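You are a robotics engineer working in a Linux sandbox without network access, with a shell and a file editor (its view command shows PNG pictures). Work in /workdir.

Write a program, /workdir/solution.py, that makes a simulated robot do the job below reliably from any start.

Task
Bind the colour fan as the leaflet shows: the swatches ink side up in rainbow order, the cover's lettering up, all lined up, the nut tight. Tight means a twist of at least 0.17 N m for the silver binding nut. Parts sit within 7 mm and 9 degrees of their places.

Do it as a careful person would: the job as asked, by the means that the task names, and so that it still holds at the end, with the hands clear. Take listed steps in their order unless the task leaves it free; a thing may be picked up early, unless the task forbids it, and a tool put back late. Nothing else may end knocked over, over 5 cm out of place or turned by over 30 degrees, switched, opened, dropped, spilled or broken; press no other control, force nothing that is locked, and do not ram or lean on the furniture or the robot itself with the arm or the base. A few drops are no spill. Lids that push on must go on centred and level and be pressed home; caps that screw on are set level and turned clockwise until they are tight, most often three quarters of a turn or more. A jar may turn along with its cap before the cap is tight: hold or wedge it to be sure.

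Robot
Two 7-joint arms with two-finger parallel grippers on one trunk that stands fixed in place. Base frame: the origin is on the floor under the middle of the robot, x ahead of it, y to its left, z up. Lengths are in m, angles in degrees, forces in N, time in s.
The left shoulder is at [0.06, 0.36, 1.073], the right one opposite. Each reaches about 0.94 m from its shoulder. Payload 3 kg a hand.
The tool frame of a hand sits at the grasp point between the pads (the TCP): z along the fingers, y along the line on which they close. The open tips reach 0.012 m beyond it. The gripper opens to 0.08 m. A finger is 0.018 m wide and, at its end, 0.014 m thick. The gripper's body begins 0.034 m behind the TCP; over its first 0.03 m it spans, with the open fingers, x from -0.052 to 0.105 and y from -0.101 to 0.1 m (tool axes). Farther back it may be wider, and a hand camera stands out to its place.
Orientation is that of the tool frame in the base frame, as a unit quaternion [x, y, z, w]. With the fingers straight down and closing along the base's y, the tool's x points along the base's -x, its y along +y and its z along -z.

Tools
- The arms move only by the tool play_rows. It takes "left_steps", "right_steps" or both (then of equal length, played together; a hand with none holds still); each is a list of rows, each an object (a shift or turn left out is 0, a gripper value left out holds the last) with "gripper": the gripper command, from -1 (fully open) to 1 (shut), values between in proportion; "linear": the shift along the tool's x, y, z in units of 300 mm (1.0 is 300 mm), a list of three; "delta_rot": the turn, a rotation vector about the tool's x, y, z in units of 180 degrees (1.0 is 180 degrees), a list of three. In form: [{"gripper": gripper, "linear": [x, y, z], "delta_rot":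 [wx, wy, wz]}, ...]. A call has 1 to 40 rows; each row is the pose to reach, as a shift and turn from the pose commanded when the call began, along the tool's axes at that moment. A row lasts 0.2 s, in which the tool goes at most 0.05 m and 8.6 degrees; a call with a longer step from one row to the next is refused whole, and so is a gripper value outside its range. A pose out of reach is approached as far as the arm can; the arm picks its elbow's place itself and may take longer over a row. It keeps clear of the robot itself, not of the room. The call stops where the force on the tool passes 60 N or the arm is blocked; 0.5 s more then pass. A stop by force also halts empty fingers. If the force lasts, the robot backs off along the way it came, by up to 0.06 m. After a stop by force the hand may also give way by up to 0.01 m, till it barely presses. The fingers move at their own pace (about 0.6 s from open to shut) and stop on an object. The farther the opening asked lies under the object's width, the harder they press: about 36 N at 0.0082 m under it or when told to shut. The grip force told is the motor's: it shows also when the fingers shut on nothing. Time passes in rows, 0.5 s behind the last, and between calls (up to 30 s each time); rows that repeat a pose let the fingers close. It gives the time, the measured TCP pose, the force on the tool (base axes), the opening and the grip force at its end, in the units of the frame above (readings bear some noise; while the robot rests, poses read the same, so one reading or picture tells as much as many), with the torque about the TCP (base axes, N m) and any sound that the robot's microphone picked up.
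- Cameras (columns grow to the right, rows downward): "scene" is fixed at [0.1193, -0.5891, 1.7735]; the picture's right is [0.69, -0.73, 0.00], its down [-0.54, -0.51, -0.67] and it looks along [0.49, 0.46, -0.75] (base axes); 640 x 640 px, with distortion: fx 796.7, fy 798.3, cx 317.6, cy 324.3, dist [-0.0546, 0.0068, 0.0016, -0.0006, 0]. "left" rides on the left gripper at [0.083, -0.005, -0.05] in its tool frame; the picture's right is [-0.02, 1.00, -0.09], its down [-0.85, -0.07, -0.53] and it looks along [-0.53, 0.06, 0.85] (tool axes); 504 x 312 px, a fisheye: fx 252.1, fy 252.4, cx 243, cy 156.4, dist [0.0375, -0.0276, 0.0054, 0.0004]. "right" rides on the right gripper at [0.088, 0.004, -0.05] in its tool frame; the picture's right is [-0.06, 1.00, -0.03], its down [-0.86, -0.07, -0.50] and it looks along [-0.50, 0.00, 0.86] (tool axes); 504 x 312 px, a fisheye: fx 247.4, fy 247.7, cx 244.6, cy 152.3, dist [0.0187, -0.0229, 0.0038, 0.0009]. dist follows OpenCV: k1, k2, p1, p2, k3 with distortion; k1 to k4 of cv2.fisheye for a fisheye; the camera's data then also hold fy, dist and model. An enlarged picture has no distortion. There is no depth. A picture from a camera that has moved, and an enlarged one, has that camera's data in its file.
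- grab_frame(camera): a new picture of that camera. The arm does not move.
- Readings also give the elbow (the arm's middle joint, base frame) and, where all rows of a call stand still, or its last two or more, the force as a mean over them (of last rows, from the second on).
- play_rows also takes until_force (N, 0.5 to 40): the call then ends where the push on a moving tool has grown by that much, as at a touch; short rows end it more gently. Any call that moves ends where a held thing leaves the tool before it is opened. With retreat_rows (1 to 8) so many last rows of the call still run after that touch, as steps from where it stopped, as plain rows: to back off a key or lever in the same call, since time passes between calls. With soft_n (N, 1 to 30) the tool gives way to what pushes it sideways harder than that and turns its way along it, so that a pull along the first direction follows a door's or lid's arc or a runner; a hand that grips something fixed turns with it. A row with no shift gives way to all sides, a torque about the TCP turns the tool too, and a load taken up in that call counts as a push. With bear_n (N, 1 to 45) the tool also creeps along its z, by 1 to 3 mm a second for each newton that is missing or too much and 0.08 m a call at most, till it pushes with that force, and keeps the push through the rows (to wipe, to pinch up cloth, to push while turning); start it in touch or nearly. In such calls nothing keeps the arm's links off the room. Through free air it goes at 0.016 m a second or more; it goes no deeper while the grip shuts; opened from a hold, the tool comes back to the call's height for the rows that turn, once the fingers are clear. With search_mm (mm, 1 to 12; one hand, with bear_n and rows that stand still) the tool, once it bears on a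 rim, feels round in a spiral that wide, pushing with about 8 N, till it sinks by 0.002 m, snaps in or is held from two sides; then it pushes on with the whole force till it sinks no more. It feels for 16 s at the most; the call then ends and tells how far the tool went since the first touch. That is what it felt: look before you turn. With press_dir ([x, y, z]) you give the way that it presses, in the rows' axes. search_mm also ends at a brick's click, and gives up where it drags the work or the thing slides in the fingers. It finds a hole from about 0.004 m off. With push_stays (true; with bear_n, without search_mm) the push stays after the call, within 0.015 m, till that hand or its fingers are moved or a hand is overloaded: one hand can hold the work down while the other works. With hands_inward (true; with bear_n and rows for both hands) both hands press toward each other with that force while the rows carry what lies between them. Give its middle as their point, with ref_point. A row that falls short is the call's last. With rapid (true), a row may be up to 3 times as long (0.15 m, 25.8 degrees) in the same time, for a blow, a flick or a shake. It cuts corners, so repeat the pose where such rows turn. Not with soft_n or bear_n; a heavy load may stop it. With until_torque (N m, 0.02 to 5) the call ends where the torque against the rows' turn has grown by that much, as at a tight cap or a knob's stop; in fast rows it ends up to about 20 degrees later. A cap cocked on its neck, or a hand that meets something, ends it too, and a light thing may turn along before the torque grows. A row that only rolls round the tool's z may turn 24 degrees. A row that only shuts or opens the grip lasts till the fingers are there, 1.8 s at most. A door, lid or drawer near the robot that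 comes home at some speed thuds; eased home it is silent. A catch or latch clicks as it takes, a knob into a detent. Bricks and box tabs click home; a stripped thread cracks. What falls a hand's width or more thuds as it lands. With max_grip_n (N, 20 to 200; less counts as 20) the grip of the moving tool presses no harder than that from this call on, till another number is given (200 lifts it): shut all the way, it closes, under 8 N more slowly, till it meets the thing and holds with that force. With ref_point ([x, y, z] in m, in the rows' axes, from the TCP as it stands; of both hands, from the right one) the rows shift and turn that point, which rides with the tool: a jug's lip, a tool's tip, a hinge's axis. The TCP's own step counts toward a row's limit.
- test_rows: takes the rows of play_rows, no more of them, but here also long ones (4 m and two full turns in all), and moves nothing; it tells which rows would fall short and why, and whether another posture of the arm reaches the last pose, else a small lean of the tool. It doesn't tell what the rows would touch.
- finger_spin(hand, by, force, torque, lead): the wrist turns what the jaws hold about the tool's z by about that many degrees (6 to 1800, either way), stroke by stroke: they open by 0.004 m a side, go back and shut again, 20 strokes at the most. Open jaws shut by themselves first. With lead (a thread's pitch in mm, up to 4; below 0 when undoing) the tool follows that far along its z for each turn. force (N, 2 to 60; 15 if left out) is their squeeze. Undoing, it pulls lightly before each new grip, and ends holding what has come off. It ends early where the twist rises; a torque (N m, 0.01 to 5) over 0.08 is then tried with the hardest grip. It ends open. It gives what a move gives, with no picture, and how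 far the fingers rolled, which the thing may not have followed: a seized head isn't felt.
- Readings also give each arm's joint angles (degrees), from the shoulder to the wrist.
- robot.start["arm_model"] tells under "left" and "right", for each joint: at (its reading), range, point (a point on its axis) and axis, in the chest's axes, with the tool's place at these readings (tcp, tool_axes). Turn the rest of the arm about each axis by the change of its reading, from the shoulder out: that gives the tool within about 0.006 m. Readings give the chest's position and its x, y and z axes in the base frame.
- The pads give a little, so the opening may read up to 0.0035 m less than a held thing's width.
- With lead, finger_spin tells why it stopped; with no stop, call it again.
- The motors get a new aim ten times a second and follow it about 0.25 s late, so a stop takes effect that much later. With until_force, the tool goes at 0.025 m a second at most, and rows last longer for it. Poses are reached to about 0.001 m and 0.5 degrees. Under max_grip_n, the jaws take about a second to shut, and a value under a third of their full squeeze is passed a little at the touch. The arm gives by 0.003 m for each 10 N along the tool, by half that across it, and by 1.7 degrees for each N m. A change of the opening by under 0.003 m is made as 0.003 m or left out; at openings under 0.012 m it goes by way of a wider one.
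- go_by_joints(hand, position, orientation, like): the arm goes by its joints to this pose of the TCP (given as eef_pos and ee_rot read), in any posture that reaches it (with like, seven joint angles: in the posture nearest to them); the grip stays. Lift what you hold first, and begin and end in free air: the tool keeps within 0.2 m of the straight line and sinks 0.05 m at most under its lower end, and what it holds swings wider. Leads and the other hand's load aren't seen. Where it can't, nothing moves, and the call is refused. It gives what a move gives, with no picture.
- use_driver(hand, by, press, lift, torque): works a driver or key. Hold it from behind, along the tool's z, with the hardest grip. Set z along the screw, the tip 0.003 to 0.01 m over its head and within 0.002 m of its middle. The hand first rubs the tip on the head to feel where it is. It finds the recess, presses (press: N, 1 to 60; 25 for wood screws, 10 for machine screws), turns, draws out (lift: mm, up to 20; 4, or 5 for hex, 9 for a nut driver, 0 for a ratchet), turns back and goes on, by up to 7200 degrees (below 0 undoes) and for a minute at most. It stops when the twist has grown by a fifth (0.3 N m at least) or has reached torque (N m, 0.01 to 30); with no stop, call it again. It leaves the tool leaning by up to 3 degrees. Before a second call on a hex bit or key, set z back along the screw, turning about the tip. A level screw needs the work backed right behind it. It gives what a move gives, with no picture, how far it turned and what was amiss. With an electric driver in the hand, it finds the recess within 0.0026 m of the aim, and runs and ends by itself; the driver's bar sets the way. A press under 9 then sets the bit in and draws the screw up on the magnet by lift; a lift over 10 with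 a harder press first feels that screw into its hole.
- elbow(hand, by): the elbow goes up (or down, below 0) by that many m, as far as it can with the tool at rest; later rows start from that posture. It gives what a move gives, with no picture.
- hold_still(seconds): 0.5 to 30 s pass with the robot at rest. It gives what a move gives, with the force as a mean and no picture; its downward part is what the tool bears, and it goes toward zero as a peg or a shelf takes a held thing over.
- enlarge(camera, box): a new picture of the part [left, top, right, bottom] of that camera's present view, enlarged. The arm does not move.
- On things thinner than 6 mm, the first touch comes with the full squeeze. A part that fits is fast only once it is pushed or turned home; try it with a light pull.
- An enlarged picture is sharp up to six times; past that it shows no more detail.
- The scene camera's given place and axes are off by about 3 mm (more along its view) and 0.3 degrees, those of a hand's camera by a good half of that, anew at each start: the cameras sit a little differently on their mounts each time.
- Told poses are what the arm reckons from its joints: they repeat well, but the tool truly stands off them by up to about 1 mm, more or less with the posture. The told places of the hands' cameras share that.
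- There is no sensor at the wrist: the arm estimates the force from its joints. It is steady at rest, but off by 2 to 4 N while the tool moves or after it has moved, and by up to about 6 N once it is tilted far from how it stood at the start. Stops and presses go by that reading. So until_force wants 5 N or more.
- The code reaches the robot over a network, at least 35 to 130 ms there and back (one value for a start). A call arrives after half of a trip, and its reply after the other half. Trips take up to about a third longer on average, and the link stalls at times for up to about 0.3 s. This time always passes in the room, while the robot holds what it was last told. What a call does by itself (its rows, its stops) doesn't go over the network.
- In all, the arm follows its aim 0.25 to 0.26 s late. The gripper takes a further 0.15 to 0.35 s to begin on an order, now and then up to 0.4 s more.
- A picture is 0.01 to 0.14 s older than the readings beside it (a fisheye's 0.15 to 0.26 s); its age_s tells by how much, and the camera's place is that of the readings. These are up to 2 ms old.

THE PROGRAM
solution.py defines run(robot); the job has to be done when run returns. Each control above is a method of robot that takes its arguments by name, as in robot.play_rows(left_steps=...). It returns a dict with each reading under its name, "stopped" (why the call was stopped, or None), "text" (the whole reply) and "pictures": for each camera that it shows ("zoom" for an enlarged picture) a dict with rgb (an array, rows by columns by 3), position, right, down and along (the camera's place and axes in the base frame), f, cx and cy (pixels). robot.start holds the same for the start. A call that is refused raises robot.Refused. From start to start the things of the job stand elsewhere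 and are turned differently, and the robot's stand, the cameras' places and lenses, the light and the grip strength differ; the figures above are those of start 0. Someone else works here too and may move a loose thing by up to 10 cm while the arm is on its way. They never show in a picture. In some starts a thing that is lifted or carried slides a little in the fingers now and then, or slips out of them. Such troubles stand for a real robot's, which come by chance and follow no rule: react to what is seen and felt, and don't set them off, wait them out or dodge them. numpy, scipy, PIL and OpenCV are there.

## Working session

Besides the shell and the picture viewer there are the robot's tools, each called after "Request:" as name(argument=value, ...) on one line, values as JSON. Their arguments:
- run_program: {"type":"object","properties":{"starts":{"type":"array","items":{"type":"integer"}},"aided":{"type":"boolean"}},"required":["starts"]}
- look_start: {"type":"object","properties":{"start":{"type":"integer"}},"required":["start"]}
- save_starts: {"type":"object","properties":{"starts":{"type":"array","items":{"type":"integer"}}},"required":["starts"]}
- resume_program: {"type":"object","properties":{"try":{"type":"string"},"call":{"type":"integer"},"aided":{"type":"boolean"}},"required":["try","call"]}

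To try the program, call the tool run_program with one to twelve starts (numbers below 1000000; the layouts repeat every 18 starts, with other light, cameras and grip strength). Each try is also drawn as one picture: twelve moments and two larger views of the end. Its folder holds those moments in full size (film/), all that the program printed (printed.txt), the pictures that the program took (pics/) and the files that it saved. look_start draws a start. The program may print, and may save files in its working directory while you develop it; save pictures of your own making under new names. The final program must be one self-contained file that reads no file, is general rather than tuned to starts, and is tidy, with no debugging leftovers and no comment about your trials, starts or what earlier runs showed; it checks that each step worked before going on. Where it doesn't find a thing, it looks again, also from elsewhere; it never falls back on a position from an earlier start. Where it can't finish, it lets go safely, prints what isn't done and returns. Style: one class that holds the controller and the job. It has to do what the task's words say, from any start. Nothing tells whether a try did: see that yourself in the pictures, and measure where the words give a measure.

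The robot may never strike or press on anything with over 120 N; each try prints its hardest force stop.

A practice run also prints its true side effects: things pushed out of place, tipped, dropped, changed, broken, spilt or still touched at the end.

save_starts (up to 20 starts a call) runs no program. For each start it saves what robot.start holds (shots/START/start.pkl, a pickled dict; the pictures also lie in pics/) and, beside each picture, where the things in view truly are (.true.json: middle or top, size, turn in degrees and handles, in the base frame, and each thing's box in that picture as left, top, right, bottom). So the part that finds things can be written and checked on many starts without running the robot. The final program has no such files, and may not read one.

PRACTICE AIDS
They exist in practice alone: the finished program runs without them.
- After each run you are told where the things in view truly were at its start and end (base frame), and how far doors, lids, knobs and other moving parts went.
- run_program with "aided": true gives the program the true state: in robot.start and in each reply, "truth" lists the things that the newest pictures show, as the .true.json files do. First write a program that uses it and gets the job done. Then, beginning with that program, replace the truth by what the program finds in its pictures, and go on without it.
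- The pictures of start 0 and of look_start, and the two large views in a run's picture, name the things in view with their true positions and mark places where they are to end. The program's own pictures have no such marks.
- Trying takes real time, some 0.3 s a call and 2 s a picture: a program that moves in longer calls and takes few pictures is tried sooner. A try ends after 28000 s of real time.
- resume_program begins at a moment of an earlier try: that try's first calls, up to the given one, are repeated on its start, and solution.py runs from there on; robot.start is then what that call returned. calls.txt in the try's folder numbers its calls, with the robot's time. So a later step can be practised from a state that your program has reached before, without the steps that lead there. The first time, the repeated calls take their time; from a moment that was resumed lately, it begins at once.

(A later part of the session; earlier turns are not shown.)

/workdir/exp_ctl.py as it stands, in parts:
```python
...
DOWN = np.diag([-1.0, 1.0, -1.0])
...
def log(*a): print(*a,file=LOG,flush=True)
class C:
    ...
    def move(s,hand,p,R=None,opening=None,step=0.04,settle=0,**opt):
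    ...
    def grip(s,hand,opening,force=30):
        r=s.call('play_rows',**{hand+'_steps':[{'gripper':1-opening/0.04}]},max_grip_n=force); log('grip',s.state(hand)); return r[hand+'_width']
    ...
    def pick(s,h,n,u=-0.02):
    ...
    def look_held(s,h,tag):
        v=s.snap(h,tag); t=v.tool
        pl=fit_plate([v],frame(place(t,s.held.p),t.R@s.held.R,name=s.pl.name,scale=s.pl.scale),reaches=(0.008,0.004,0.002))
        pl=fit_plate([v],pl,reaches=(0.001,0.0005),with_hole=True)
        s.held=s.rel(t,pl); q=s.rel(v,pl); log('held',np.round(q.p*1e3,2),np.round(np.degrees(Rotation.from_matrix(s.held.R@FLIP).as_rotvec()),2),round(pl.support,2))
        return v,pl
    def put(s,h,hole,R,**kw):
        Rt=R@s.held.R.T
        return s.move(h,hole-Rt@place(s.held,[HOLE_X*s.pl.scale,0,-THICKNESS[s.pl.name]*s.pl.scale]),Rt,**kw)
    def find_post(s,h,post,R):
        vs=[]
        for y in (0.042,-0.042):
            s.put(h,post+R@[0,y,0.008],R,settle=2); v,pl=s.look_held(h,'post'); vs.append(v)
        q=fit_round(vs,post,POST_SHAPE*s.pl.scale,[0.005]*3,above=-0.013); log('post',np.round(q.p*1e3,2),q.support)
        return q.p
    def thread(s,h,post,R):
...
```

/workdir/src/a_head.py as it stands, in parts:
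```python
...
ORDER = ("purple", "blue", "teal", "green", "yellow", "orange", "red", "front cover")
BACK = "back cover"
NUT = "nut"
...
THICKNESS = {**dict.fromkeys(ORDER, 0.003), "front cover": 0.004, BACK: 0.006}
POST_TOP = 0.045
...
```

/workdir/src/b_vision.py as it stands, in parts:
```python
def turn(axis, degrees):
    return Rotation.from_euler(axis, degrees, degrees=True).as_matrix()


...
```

```bash
cd /workdir && ls && cat src/a_head.py src/b_vision.py src/c_round.py
```

```text
data
exp_ctl.py
lib0.py
mont.py
pics
runs
shots
solution.py
src
start0
t_close.py
t_col.py
t_dim.py
t_fit.py
t_ortho.py
t_sheet.py
view
"""Binds the colour fan: seven swatches and the front cover go onto the back cover's post, then the nut."""
from types import SimpleNamespace

import cv2
import numpy as np
from scipy.spatial.transform import Rotation

ORDER = ("purple", "blue", "teal", "green", "yellow", "orange", "red", "front cover")
BACK = "back cover"
NUT = "nut"
HANDS = ("left", "right")
SIDE = {"left": 1, "right": -1}
UP = np.array([0.0, 0.0, 1.0])
FLIP = np.diag([1.0, -1.0, -1.0])

# The parts' shapes in m at a scale of 1; the scale itself is measured.
# A plate's frame lies in the middle of its top face, with x toward the hole or post and z up.
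LENGTH, WIDTH, CORNER = 0.120, 0.040, 0.005
HOLE_X, HOLE_RADIUS = 0.044, 0.0043
THICKNESS = {**dict.fromkeys(ORDER, 0.003), "front cover": 0.004, BACK: 0.006}
POST_TOP = 0.045
POST_SHAPE = np.array([(0.004, -0.014), (0.004, -0.001), (0.0032, 0.0)])
NUT_RADIUS, NUT_RIM, NUT_TOP = 0.0125, 0.015, 0.018
RACK_TOP = 0.015

# Colours against the table's: log(R/G) and log(B/G), their spread along and across
# that direction, then log brightness and its spread.
COLOURS = {
    "purple": (0.42, 0.78, 0.22, 0.07, -0.25, 0.45),
    "blue": (-0.23, 0.57, 0.17, 0.07, -0.2, 0.45),
    "teal": (-0.75, 0.12, 0.24, 0.07, -0.25, 0.45),
    "green": (-0.43, -0.45, 0.22, 0.06, -0.3, 0.45),
    "yellow": (0.16, -0.85, 0.22, 0.05, -0.1, 0.4),
    "orange": (0.47, -0.45, 0.15, 0.06, -0.05, 0.3),
    "red": (0.81, 0.08, 0.2, 0.07, -0.3, 0.45),
    "brown": (0.31, -0.10, 0.06, 0.06, -0.7, 0.3),
    "wood": (0.25, -0.32, 0.08, 0.04, -0.15, 0.35),
    "grey": (0.07, 0.11, 0.05, 0.04, -0.3, 0.8),
    "table": (0.0, -0.001, 0.04, 0.04, -0.1, 0.35),
}
PAINT = {**{name: name for name in ORDER}, "front cover": "brown", BACK: "brown"}


def turn(axis, degrees):
    return Rotation.from_euler(axis, degrees, degrees=True).as_matrix()


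def heading(axes):
    """Direction of a frame's x axis, seen from above."""
    return float(np.degrees(np.arctan2(axes[1, 0], axes[0, 0])))


def wrap(degrees):
    return (degrees + 180.0) % 360.0 - 180.0


def angle_between(axes_a, axes_b):
    return float(np.degrees(Rotation.from_matrix(axes_a.T @ axes_b).magnitude()))


def unit(vectors):
    return vectors / np.maximum(np.linalg.norm(vectors, axis=-1, keepdims=True), 1e-12)


def frame(p, axes, **more):
    return SimpleNamespace(p=np.array(p, float), R=np.array(axes, float), **more)


def place(pose, points):
    """Points given in a frame, in the base frame."""
    return np.asarray(points, float) @ pose.R.T + pose.p


def lattice(xs, ys, zs):
    return np.stack(np.meshgrid(xs, ys, zs, indexing="ij"), -1).astype(float)


def ring(count):
    angles = np.arange(count) * 2 * np.pi / count
    return np.stack([np.cos(angles), np.sin(angles), np.zeros(count)], 1)


def project(view, points):
    """Pixels (column, row) at which a view shows points of the base frame."""
    x, y, z = np.moveaxis((points - view.p) @ view.R, -1, 0)
    if view.fisheye is None:
        gain = 1 / np.maximum(z, 1e-4)
    else:
        radius = np.maximum(np.hypot(x, y), 1e-9)
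        theta = np.arctan2(radius, z)
        gain = theta * np.polyval([*view.fisheye[::-1], 1.0], theta ** 2) / radius
    return np.stack([x * gain, y * gain], -1) * view.focal + view.centre


def sample(image, pixels):
    """Bilinear values of an image at pixels; zero outside of it."""
    grid = np.clip(pixels, -1e4, 1e4).astype(np.float32).reshape(-1, pixels.shape[-2], 2)
    values = cv2.remap(image, grid, None, cv2.INTER_LINEAR)
    return values.reshape(pixels.shape[:-1] + image.shape[2:])


def seen(view, image, points):
    return sample(image, project(view, points))


def make_view(picture, tool, opening, table_points):
    """A hand camera's picture with its lens, its colour classes and the part that the hand leaves clear."""
    view = frame(picture["position"], np.stack([picture[key] for key in ("right", "down", "along")], 1), tool=tool)
    view.focal = np.array([picture["f"], picture.get("fy", picture["f"])])
    view.centre = np.array([picture["cx"], picture["cy"]])
    view.fisheye = picture["dist"] if picture.get("model") == "fisheye" else None
    view.rgb = cv2.GaussianBlur(np.asarray(picture["rgb"], np.float32), (0, 0), 0.8)

    clear = np.zeros(view.rgb.shape[:2], np.uint8)
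    clear[3:-3, 3:-3] = 1
    parts = [lattice([-0.03, 0.021], np.linspace(-0.1, 0.1, 9), [-0.045, -0.034])]
    for side in (-1, 1):
        parts.append(lattice([-0.011, 0.011], side * (opening / 2 + np.array([-0.002, 0.016])), [-0.008, 0.014]))
        parts.append(lattice([-0.013, 0.013], side * (opening / 2 + np.array([0.005, 0.027])), [-0.036, -0.005]))
    for part in parts:
        pixels = np.clip(project(view, place(tool, part.reshape(-1, 3))), -2000, 2000)
        cv2.fillConvexPoly(clear, cv2.convexHull(pixels.astype(np.int32)), 0)
    view.clear = clear.astype(np.float32)

    logs = np.log(view.rgb + 8)
    tint = np.dstack([logs[..., 0] - logs[..., 1], logs[..., 2] - logs[..., 1], logs.mean(-1)])
    table = seen(view, tint, table_points)[seen(view, view.clear, table_points) > 0.99]
    if len(table) < 30:
        table = tint[::6, ::6][clear[::6, ::6] > 0]
    table = table[::len(table) // 600 + 1]
    alike = np.linalg.norm(table[:, None, :2] - table[None, :, :2], axis=-1) < 0.04
    view.tint = tint - np.median(table[alike[alike.sum(1).argmax()]], axis=0)

    odds = {}
    for name, (a, b, along, across, light, light_spread) in COLOURS.items():
        ux, uy = (float(value) for value in unit(np.array([a, b])))
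        da, db = view.tint[..., 0] - a, view.tint[..., 1] - b
        distance = (((da * ux + db * uy) / along) ** 2 + ((db * ux - da * uy) / across) ** 2
                    + ((view.tint[..., 2] - light) / light_spread) ** 2)
        odds[name] = (1 + distance / 8) ** -5.5 / (along * across * light_spread)
    total = sum(odds.values())
    view.share = {name: value / total for name, value in odds.items()}
    return view


def plate_outline(with_hole):
    """Points around a plate's top face and their outward normals, at a scale of 1."""
    points, normals = [], []
    a, b = LENGTH / 2 - CORNER, WIDTH / 2 - CORNER
    for sign in (-1, 1):
        for x in np.linspace(-a, a, 44):
            points.append([x, sign * WIDTH / 2, 0])
            normals.append([0, sign, 0])
        for y in np.linspace(-b, b, 16):
            points.append([sign * LENGTH / 2, y, 0])
            normals.append([sign, 0, 0])
    for normal in ring(16):
        if abs(normal[0] * normal[1]) > 0.1:
            points.append(np.sign(normal) * [a, b, 0] + CORNER * normal)
            normals.append(normal)
    if with_hole:
        points.extend([HOLE_X, 0, 0] + HOLE_RADIUS * ring(24))
        normals.extend(-ring(24))
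    return np.array(points, float), np.array(normals, float)


def find_edges(view, paint, points, normals, reach):
    """Where a colour ends near points of an outline: pixels, directions across the edge, and weights."""
    pixels = project(view, points)
    along = project(view, points + 1e-4 * normals[1]) - pixels
    across = unit(np.stack([along[:, 1], -along[:, 0]], 1))
    across *= np.sign(np.sum(across * (project(view, points + 1e-4 * normals[0]) - pixels), 1))[:, None]
    span = np.maximum(2.5, reach * view.focal[0] / np.linalg.norm(points - view.p, axis=1))
    steps = np.arange(-np.ceil(span.max()) - 4, np.ceil(span.max()) + 4.1, 0.5)
    lines = pixels[:, None] + steps[:, None] * across[:, None]
    kernel = np.r_[np.ones(6), 0, -np.ones(6)][None] / 6
    drop = cv2.filter2D(sample(view.share[paint], lines), -1, kernel, borderType=cv2.BORDER_REPLICATE)
    drop *= cv2.erode(sample(view.clear, lines), np.ones((1, 9), np.uint8)) > 0.99
    best = np.argmax(drop * np.clip(1.5 - (steps / span[:, None]) ** 2, 0, 1.4), axis=1)
    rows = np.arange(len(points))
    slope = np.linalg.norm(np.gradient(sample(view.rgb, lines), axis=1), axis=-1)
    offset = steps[best]
    for _ in range(3):
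        pull = slope ** 3 * np.exp(-0.5 * ((steps - offset[:, None]) / 1.2) ** 2) + 1e-9
        offset = pull @ steps / pull.sum(1)
    return pixels + offset[:, None] * across, across, np.clip((drop[rows, best] - 0.3) / 0.4, 0, 1)


def fit_plate(views, plate, reaches=(0.008, 0.005, 0.003, 0.0015, 0.001), free_scale=False, with_hole=False):
    """Moves a plate until its outline lies on the edges in the views; its support tells how well it does."""
    outline, outward = plate_outline(with_hole)

    def moved(change):
        axes = plate.R @ Rotation.from_rotvec(change[3:6]).as_matrix()
        return frame(plate.p + change[:3], axes, name=plate.name, scale=plate.scale + change[6])

    def misses(change):
        pose = moved(change)
        return np.concatenate([np.sum((project(view, place(pose, local * pose.scale)) - pixels) * across, 1)
                               for view, local, pixels, across, _ in found]) + change[7]

    leeway = np.array([0.005, 0.005, 0.003, 0.1, 0.1, 0.1, 0.02 if free_scale else 1e-7, 0.3 if free_scale else 1e-4])
    for reach in reaches:
        found, visible = [], 0.0
        normals = outward @ plate.R.T, np.cross(UP, outward) @ plate.R.T
        for view in views:
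            facing = np.sum((view.p - place(plate, outline * plate.scale)) * normals[0], 1) > 0
            local = outline - np.outer(facing, UP) * THICKNESS[plate.name]
            points = place(plate, local * plate.scale)
            found.append((view, local, *find_edges(view, PAINT[plate.name], points, normals, reach)))
            visible += seen(view, view.clear, points).sum()
        trust = np.concatenate([item[-1] for item in found])
        slack = np.concatenate([np.full(len(outline), max(0.7, 0.3 * reach * view.focal[0] / np.linalg.norm(plate.p - view.p)))
                                for view in views])
        change = np.zeros(8)
        start = misses(change)
        slopes = np.stack([(misses(step) - start) / 1e-5 for step in 1e-5 * np.eye(8)], 1)
        for widen in (3, 2, 1, 1, 1):
            weights = trust / (1 + ((start + slopes @ change) / (widen * slack)) ** 2) / slack ** 2
            change = -np.linalg.solve((slopes.T * weights) @ slopes + np.diag(leeway ** -2.0), slopes.T @ (weights * start))
        hits = np.sum(trust * (np.abs(misses(change)) < 1.5))
        plate = moved(change)
    plate.support = float(hits / max(visible, 0.3 * len(outline)))
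    return plate


def silhouette(view, base, axes, profile):
    """Points on the outline of a turned shape, given as (radius, height) pairs, and their normals in the picture."""
    points = base + np.concatenate([radius * ring(40) + height * UP for radius, height in profile]) @ axes.T
    hull = cv2.convexHull(project(view, points).astype(np.float32), returnPoints=False)[:, 0]
    corners = points[np.r_[hull, hull[0]]]
    way = np.r_[0, np.cumsum(np.linalg.norm(np.diff(project(view, corners), axis=0), axis=1))]
    points = np.stack([np.interp(np.arange(64) * way[-1] / 64, way, corners[:, k]) for k in range(3)], 1)
    pixels = project(view, points)
    along = unit(np.roll(pixels, -1, 0) - np.roll(pixels, 1, 0))
    return points, np.stack([along[:, 1], -along[:, 0]], 1)


def edge_match(view, points, normals, shifts, blur):
    """For each shift of an outline, how well edges of the picture run along it (0 to 1)."""
    smooth = cv2.GaussianBlur(np.log(view.rgb + 20), (0, 0), blur)
    gx, gy = (cv2.Sobel(smooth, cv2.CV_32F, *order) * (blur + 1) / 8 for order in ((1, 0), (0, 1)))
    tensor = np.dstack([(gx * gx).sum(-1), (gx * gy).sum(-1), (gy * gy).sum(-1)]) * view.clear[..., None]
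    xx, xy, yy = np.moveaxis(seen(view, tensor.astype(np.float32), points + shifts[:, None]), -1, 0)
    nx, ny = normals.T
    across = np.maximum(xx * nx * nx + 2 * xy * nx * ny + yy * ny * ny, 0)
    edge = np.maximum(np.sqrt(across) - 1.5 * np.sqrt(np.maximum(xx + yy - across, 0)), 0)
    return (edge / (edge + 0.15)).mean(1)


def fit_round(views, guess, profile, reach, axes=np.eye(3), above=-1.0):
    """Finds a turned shape within reach (x, y, z) of a guess; outline points under `above` are left out."""
    best, reach = np.array(guess, float), np.array(reach, float)
    for step in (0.0008, 0.0003, 0.0001):
        shifts = lattice(*(np.arange(-round(r / step), round(r / step) + 1) * step for r in reach)).reshape(-1, 3)
        scores = np.zeros(len(shifts))
        for view in views:
            points, normals = silhouette(view, best, axes, profile)
            keep = (points - best) @ axes[:, 2] > above
            blur = max(0.5, 0.4 * step * view.focal[0] / np.linalg.norm(best - view.p))
            scores += edge_match(view, points[keep], normals[keep], shifts, float(blur)) / len(views)
        best = best + shifts[scores.argmax()]
        reach = np.minimum(reach, 1.5 * step)
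    return frame(best, axes, support=float(scores.max()))
```

```bash
cd /workdir && cat exp_ctl.py && cat t_fit.py && cat mont.py && sed -n '/^def run/,$p' solution.py
```

```text
import pickle
DOWN = np.diag([-1.0, 1.0, -1.0])
SHOULDER = {"left": np.array([0.06, 0.36, 1.073]), "right": np.array([0.06, -0.36, 1.073])}
def lean_and_roll(hand, pose):
    axis = np.cross(-UP, pose.R[:, 2])
    lean = unit(axis) * np.arccos(np.clip(-pose.R[2, 2], -1, 1))
    roll = heading(Rotation.from_rotvec(-lean).as_matrix() @ pose.R @ DOWN)
    out = pose.p - SHOULDER[hand]
    middle = np.degrees(np.arctan2(out[1], out[0])) - 45 * SIDE[hand]
    return lean, middle + wrap(roll - middle), wrap(roll - middle)
LOG=open('log.txt','w')
def log(*a): print(*a,file=LOG,flush=True)
class C:
    def __init__(s,robot):
        s.robot=robot; s.reading=robot.start; s.aim={h:s.tool(h) for h in HANDS}; s.T={}; s.note(robot.start); s.n=0
    def note(s,r):
        if 'left_eef_pos' in r: s.reading=r
        for t in r.get('truth',[]): s.T[t['name'].replace('fan ','').replace(' swatch','').replace('silver binding ','')]=t
        return r
    def call(s,name,**kw):
        r=s.note(getattr(s.robot,name)(**kw)); return r
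    def tool(s,h): return frame(s.reading[h+'_eef_pos'],Rotation.from_quat(s.reading[h+'_ee_rot']).as_matrix())
    def state(s,h):
        r=s.reading; t=s.tool(h)
        return f"{h} p {t.p} e {np.round((t.p-s.aim[h].p)*1e3,1)} yaw {heading(t.R@DOWN):.1f} F {r[h+'_contact_force']} M {r[h+'_moment']} w {r[h+'_width']} g {r[h+'_grasp_force']} t {r['clock']} {r['stopped']} "+' '.join(f'{k}:{v}' for k,v in r.items() if not k.startswith(('left_','right_','chest','left joints','right joints')) and k not in('text','stopped','clock','pictures','truth'))
    def move(s,hand,p,R=None,opening=None,step=0.04,settle=0,**opt):
        start=s.aim[hand]; goal=frame(p,start.R if R is None else R)
        l0,r0,_=lean_and_roll(hand,start); l1,r1,_=lean_and_roll(hand,goal)
        n=int(max(1,np.ceil(np.linalg.norm(goal.p-start.p)/step-1e-6),np.ceil((abs(r1-r0)+np.degrees(np.linalg.norm(l1-l0)))/8.4)))
        rows=[]
        for k in list(np.arange(1,n+1)/n)+[1]*settle:
            R=Rotation.from_rotvec(l0+k*(l1-l0)).as_matrix()@turn('z',r0+k*(r1-r0))@DOWN
            row={'linear':(start.R.T@(goal.p-start.p)*k/0.3).tolist(),'delta_rot':(Rotation.from_matrix(start.R.T@R).as_rotvec()/np.pi).tolist()}
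            if opening is not None: row['gripper']=1-opening/0.04
            rows.append(row)
        r=s.call('play_rows',**{hand+'_steps':rows},**opt)
        s.aim[hand]=goal; log('move',s.state(hand))
        t=s.tool(hand)
        if r['stopped'] or np.linalg.norm(t.p-goal.p)>0.004 or 'bear_n' in opt: s.aim[hand]=frame(t.p,goal.R if angle_between(t.R,goal.R)<1 else t.R)
        else: s.aim[hand]=frame(goal.p+0.3*(t.p-goal.p),goal.R)
        return r
    def grip(s,hand,opening,force=30):
        r=s.call('play_rows',**{hand+'_steps':[{'gripper':1-opening/0.04}]},max_grip_n=force); log('grip',s.state(hand)); return r[hand+'_width']
    def snap(s,hand,tag,box=(94,0,394,300)):
        pic=s.call('enlarge',camera=hand,box=list(box))['pictures']['zoom']
        tp=lattice(np.arange(.58,.84,.008),np.arange(-.5,.5,.008),[0.74]).reshape(-1,3)
        a=(pic,s.tool(hand),s.reading[hand+'_width'],tp); s.n+=1
        pickle.dump(a,open(f'v{s.n:03d}_{tag}.pkl','wb'))
        return make_view(*a)
    def truth(s,n):
        t=s.T[n]; p=np.array(t['centre']); p[2]=t['foot_top_z'][0]+0.008 if n==BACK else p[2]+0.0015
        return frame(p,turn('z',t['yaw']+180),name=n,scale=t['size'][0]/0.12)
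    def rel(s,a,b): return frame((b.p-a.p)@a.R,a.R.T@b.R)
    def pick(s,h,n,u=-0.02):
        pl=s.truth(n); R=pl.R@FLIP
        s.move(h,place(pl,[0,0,0.08]),R,settle=1,opening=0.054); v=s.snap(h,n)
        pl=fit_plate([v],pl)
        s.move(h,place(pl,[u,0,0.025]),R)
        s.move(h,place(pl,[u,0,0.005]),R,until_force=6,step=0.004)
        s.grip(h,0,60)
        s.held=s.rel(s.tool(h),pl); s.pl=pl
        s.move(h,place(pl,[u,0,0.08]),R)
    def look_held(s,h,tag):
        v=s.snap(h,tag); t=v.tool
        pl=fit_plate([v],frame(place(t,s.held.p),t.R@s.held.R,name=s.pl.name,scale=s.pl.scale),reaches=(0.008,0.004,0.002))
        pl=fit_plate([v],pl,reaches=(0.001,0.0005),with_hole=True)
        s.held=s.rel(t,pl); q=s.rel(v,pl); log('held',np.round(q.p*1e3,2),np.round(np.degrees(Rotation.from_matrix(s.held.R@FLIP).as_rotvec()),2),round(pl.support,2))
        return v,pl
    def put(s,h,hole,R,**kw):
        Rt=R@s.held.R.T
        return s.move(h,hole-Rt@place(s.held,[HOLE_X*s.pl.scale,0,-THICKNESS[s.pl.name]*s.pl.scale]),Rt,**kw)
    def find_post(s,h,post,R):
        vs=[]
        for y in (0.042,-0.042):
            s.put(h,post+R@[0,y,0.008],R,settle=2); v,pl=s.look_held(h,'post'); vs.append(v)
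        q=fit_round(vs,post,POST_SHAPE*s.pl.scale,[0.005]*3,above=-0.013); log('post',np.round(q.p*1e3,2),q.support)
        return q.p
    def thread(s,h,post,R):
        s.put(h,post+[0,0,0.008],R)
        s.put(h,post+[0,0,0.0015],R,settle=1,step=0.004)
        for k in range(4):
            v,pl=s.look_held(h,'hover')
            e=post+[0,0,0.0015]-place(pl,[HOLE_X*pl.scale,0,-THICKNESS[pl.name]*pl.scale]); log('err',np.round(e*1e3,2))
            if np.hypot(*e[:2])<0.00025: break
            s.move(h,s.aim[h].p+0.7*e,settle=1)
        s.move(h,s.aim[h].p-[0,0,0.008],step=0.001,until_force=6)
        v,pl=s.look_held(h,'in'); e=post-place(pl,[HOLE_X*pl.scale,0,-THICKNESS[pl.name]*pl.scale])
        log('RESULT',np.round(e*1e3,2),s.reading['stopped'],s.reading[h+'_contact_force'])
        return e
exec(open('src/a_head.py').read()+open('src/b_vision.py').read())
import pickle,sys,time
from mont import mont
def load(s):
    D=pickle.load(open(f'data/{s}.pkl','rb')); T={}
    for t in D['truth']: T[t['name'].replace('fan ','').replace(' swatch','').replace('silver binding ','')]=t
    D['T']=T; D['z']=T[BACK]['foot_top_z'][0]; D['s']=T[BACK]['size'][0]/0.12
    tp=lattice(np.arange(.64,.84,.008),np.arange(-.5,.5,.008),[D['z']]).reshape(-1,3)
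    D['sv']=[make_view(c,frame(*p),0.08,tp) for h,p,c in D['survey']]
    D['cv']=[(n.replace('fan ','').replace(' swatch','').replace('silver binding ',''),h,make_view(c,frame(*p),0.08,tp)) for h,p,c,n in D['close']]
    return D
def truth(D,n):
    t=D['T'][n]; p=np.array(t['centre']); p[2]=D['z']+0.006 if n==BACK else p[2]+0.0015
    return frame(p,turn('z',t['yaw']+180),name=n,scale=D['s'])
def draw(v,pl,im=None):
    if im is None: im=np.ascontiguousarray(v.rgb.astype(np.uint8)[:,:,::-1])
    o,_=plate_outline(True)
    for u in project(v,place(pl,o*pl.scale)):
        if abs(u).max()<3000: cv2.circle(im,(int(round(u[0])),int(round(u[1]))),0,(255,255,255))
    return im
if __name__=='__main__':
    ims=[];lab=[]
    for s in map(int,sys.argv[1:]):
        t0=time.time(); D=load(s); sc=[];out=[]
        for n,h,v in D['cv']:
            if n==NUT: continue
            t=truth(D,n); pl=fit_plate([v],t)
            out.append(f"{n[:3]}{h[0]} {np.round((pl.p-t.p)*1e3,1)} {np.degrees(np.arccos(pl.R[2,2])):.0f}/{D['T'][n]['tilt']} {pl.support:.2f}")
            vs=D['sv'][:3] if h=='left' else D['sv'][3:]
            p2=fit_plate(vs,t,free_scale=True); sc.append(p2.scale)
            if n!=BACK and len(ims)<12:
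                g=lattice(np.arange(0.025,0.065,0.0001),np.arange(-.022,.022,.0001),[0])[:,:,0]
                ims.append(seen(v,v.rgb,place(pl,g*pl.scale))[:,:,::-1].astype(np.uint8))
        print(s,'scale',round(D['s'],3),np.round(np.median(sc),3),np.round(np.std(sc),3),round(time.time()-t0,1)); print('   ',' | '.join(out))
    cv2.imwrite('view/m.png',mont(ims,4,440))
import sys,cv2,numpy as np
def mont(ims,cols=3,size=504,labels=None):
    out=[]
    for i,im in enumerate(ims):
        s=size/max(im.shape[:2]); im=cv2.resize(im,None,fx=s,fy=s,interpolation=cv2.INTER_AREA if s<1 else cv2.INTER_CUBIC)
        if im.ndim==2: im=np.dstack([im]*3)
        c=np.zeros((size,size,3),np.uint8); c[:im.shape[0],:im.shape[1]]=im[:size,:size]
        if labels: cv2.putText(c,str(labels[i]),(4,14),0,0.45,(0,0,0),3); cv2.putText(c,str(labels[i]),(4,14),0,0.45,(0,255,255),1)
        out.append(c)
    while len(out)%cols: out.append(np.zeros((size,size,3),np.uint8))
    return np.vstack([np.hstack(out[i:i+cols]) for i in range(0,len(out),cols)])
if __name__=='__main__':
    cols,size=int(sys.argv[1]),int(sys.argv[2]); fs=sys.argv[3:]
    cv2.imwrite('view/m.png',mont([cv2.imread(f) for f in fs],cols,size,[f.split('/')[-1] for f in fs]))
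def run(robot):
    c=C(robot); h='right'; zt=c.T[BACK]['foot_top_z'][0]
    c.move('left',[0.5,0.4,1.0],DOWN)
    b=c.truth(BACK)
    c.pick(h,'purple')
    post=place(b,[HOLE_X*b.scale,0,0]); post[2]=zt+POST_TOP*b.scale
    c.put(h,post+[0,0,0.04],b.R)
    for off in ([0,0],[0,0],[0.5,0],[-0.5,0],[0,0.6],[0,-0.6],[1,0],[-1,0],[0,1],[0,-1],[1.5,0],[0,1.5],[-1.5,0],[0,-2],[2,0],[3,0]):
        post=c.find_post(h,post,b.R); log('OFFSET',off)
        c.thread(h,post+b.R@[off[0]*1e-3,off[1]*1e-3,0],b.R)
        c.move(h,c.aim[h].p+[0,0,0.016],step=0.004)
        c.look_held(h,'out')
```

View /workdir/start0/pics/000_scene.png

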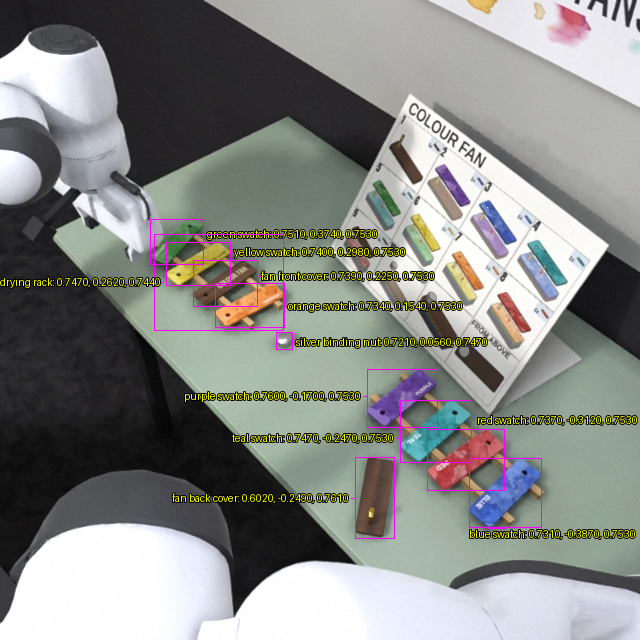

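```bash
cd /workdir && cat src/a_head.py src/b_vision.py src/c_round.py exp_ctl.py > solution.py && cat >> solution.py <<'EOF'
def run(robot):
    c=C(robot); zt=c.T[BACK]['foot_top_z'][0]
    park={'left':[0.5,0.4,0.95],'right':[0.5,-0.4,0.95]}
    c.move('left',park['left'],DOWN)
    c.pick('right',BACK,u=-0.02)
    c.look_held('right','back')
    sc=c.pl.scale
    R=turn('z',180); post=np.array([0.61,-0.04,zt])
    c.put('right',post+[0,0,0.06],R)
    c.put('right',post+[0,0,0.01],R)
    c.put('right',post+[0,0,0.0],R,until_force=6,step=0.003)
    c.grip('right',0.054)
    c.move('right',c.aim['right'].p+[0,0,0.08])
    post[2]=zt+POST_TOP*sc
    top=zt+0.006*sc
    last='right'
    for n in ORDER:
        h='left' if c.T[n]['centre'][1]>0 else 'right'
        if h!=last: c.move(last,park[last],DOWN)
        last=h
        c.pick(h,n)
        c.put(h,post+[0,0,0.04],R)
        for k in range(3):
            post=c.find_post(h,post,R)
            e=c.thread(h,post,R)
            if e[2]>0.004: break
        c.move(h,[*c.aim[h].p[:2],max(top+0.003*sc+0.006,zt+0.013)],until_force=6,step=0.004)
        c.grip(h,0.054)
        top+=THICKNESS[n]*sc
        c.move(h,c.aim[h].p+[0,0,0.08])
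    c.move(last,park[last],DOWN)
    log(post,top,c.T[NUT])
EOF
```

```text
(no output)
```

Request:
run_program(starts=[0], aided=true)

```text
start 0: the program ran to its end; ended at 288 s after 256 calls; force stops 0; side effects: none; picture: runs/011_start0/film.png
truly, at the start (base frame, m): fan back cover middle [0.602, -0.249, 0.761], turned 33.0 degrees; purple swatch middle [0.76, -0.17, 0.753], turned -4.0 degrees; blue swatch middle [0.731, -0.387, 0.753], turned 177.0 degrees; teal swatch middle [0.747, -0.247, 0.753], turned 177.0 degrees; green swatch middle [0.751, 0.374, 0.753], turned -164.0 degrees; yellow swatch middle [0.74, 0.298, 0.753], turned -3.0 degrees; orange swatch middle [0.734, 0.154, 0.753], turned -11.0 degrees; red swatch middle [0.737, -0.312, 0.753], turned 170.0 degrees; fan front cover middle [0.739, 0.225, 0.753], turned -1.0 degrees; silver binding nut middle [0.721, 0.056, 0.747], turned -83.0 degrees; drying rack middle [0.747, 0.262, 0.744], turned -93.0 degrees
truly, at the end (base frame, m): fan back cover middle [0.654, -0.107, 0.761], turned -5.0 degrees; purple swatch middle [0.654, -0.101, 0.748], turned 2.0 degrees; blue swatch middle [0.654, -0.099, 0.751], turned 5.0 degrees; teal swatch middle [0.748, -0.276, 0.753], turned 177.0 degrees; green swatch middle [0.653, -0.096, 0.754], turned 9.0 degrees; yellow swatch middle [0.653, -0.094, 0.757], turned 12.0 degrees; orange swatch middle [0.681, 0.023, 0.739], turned -30.0 degrees; red swatch middle [0.738, -0.325, 0.753], turned 171.0 degrees; fan front cover middle [0.652, -0.094, 0.761], turned 13.0 degrees; silver binding nut middle [0.721, 0.056, 0.747], turned -83.0 degrees; drying rack middle [0.749, -0.293, 0.744], turned -95.0 degrees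; drying rack middle [0.747, 0.262, 0.744], turned -93.0 degrees
```

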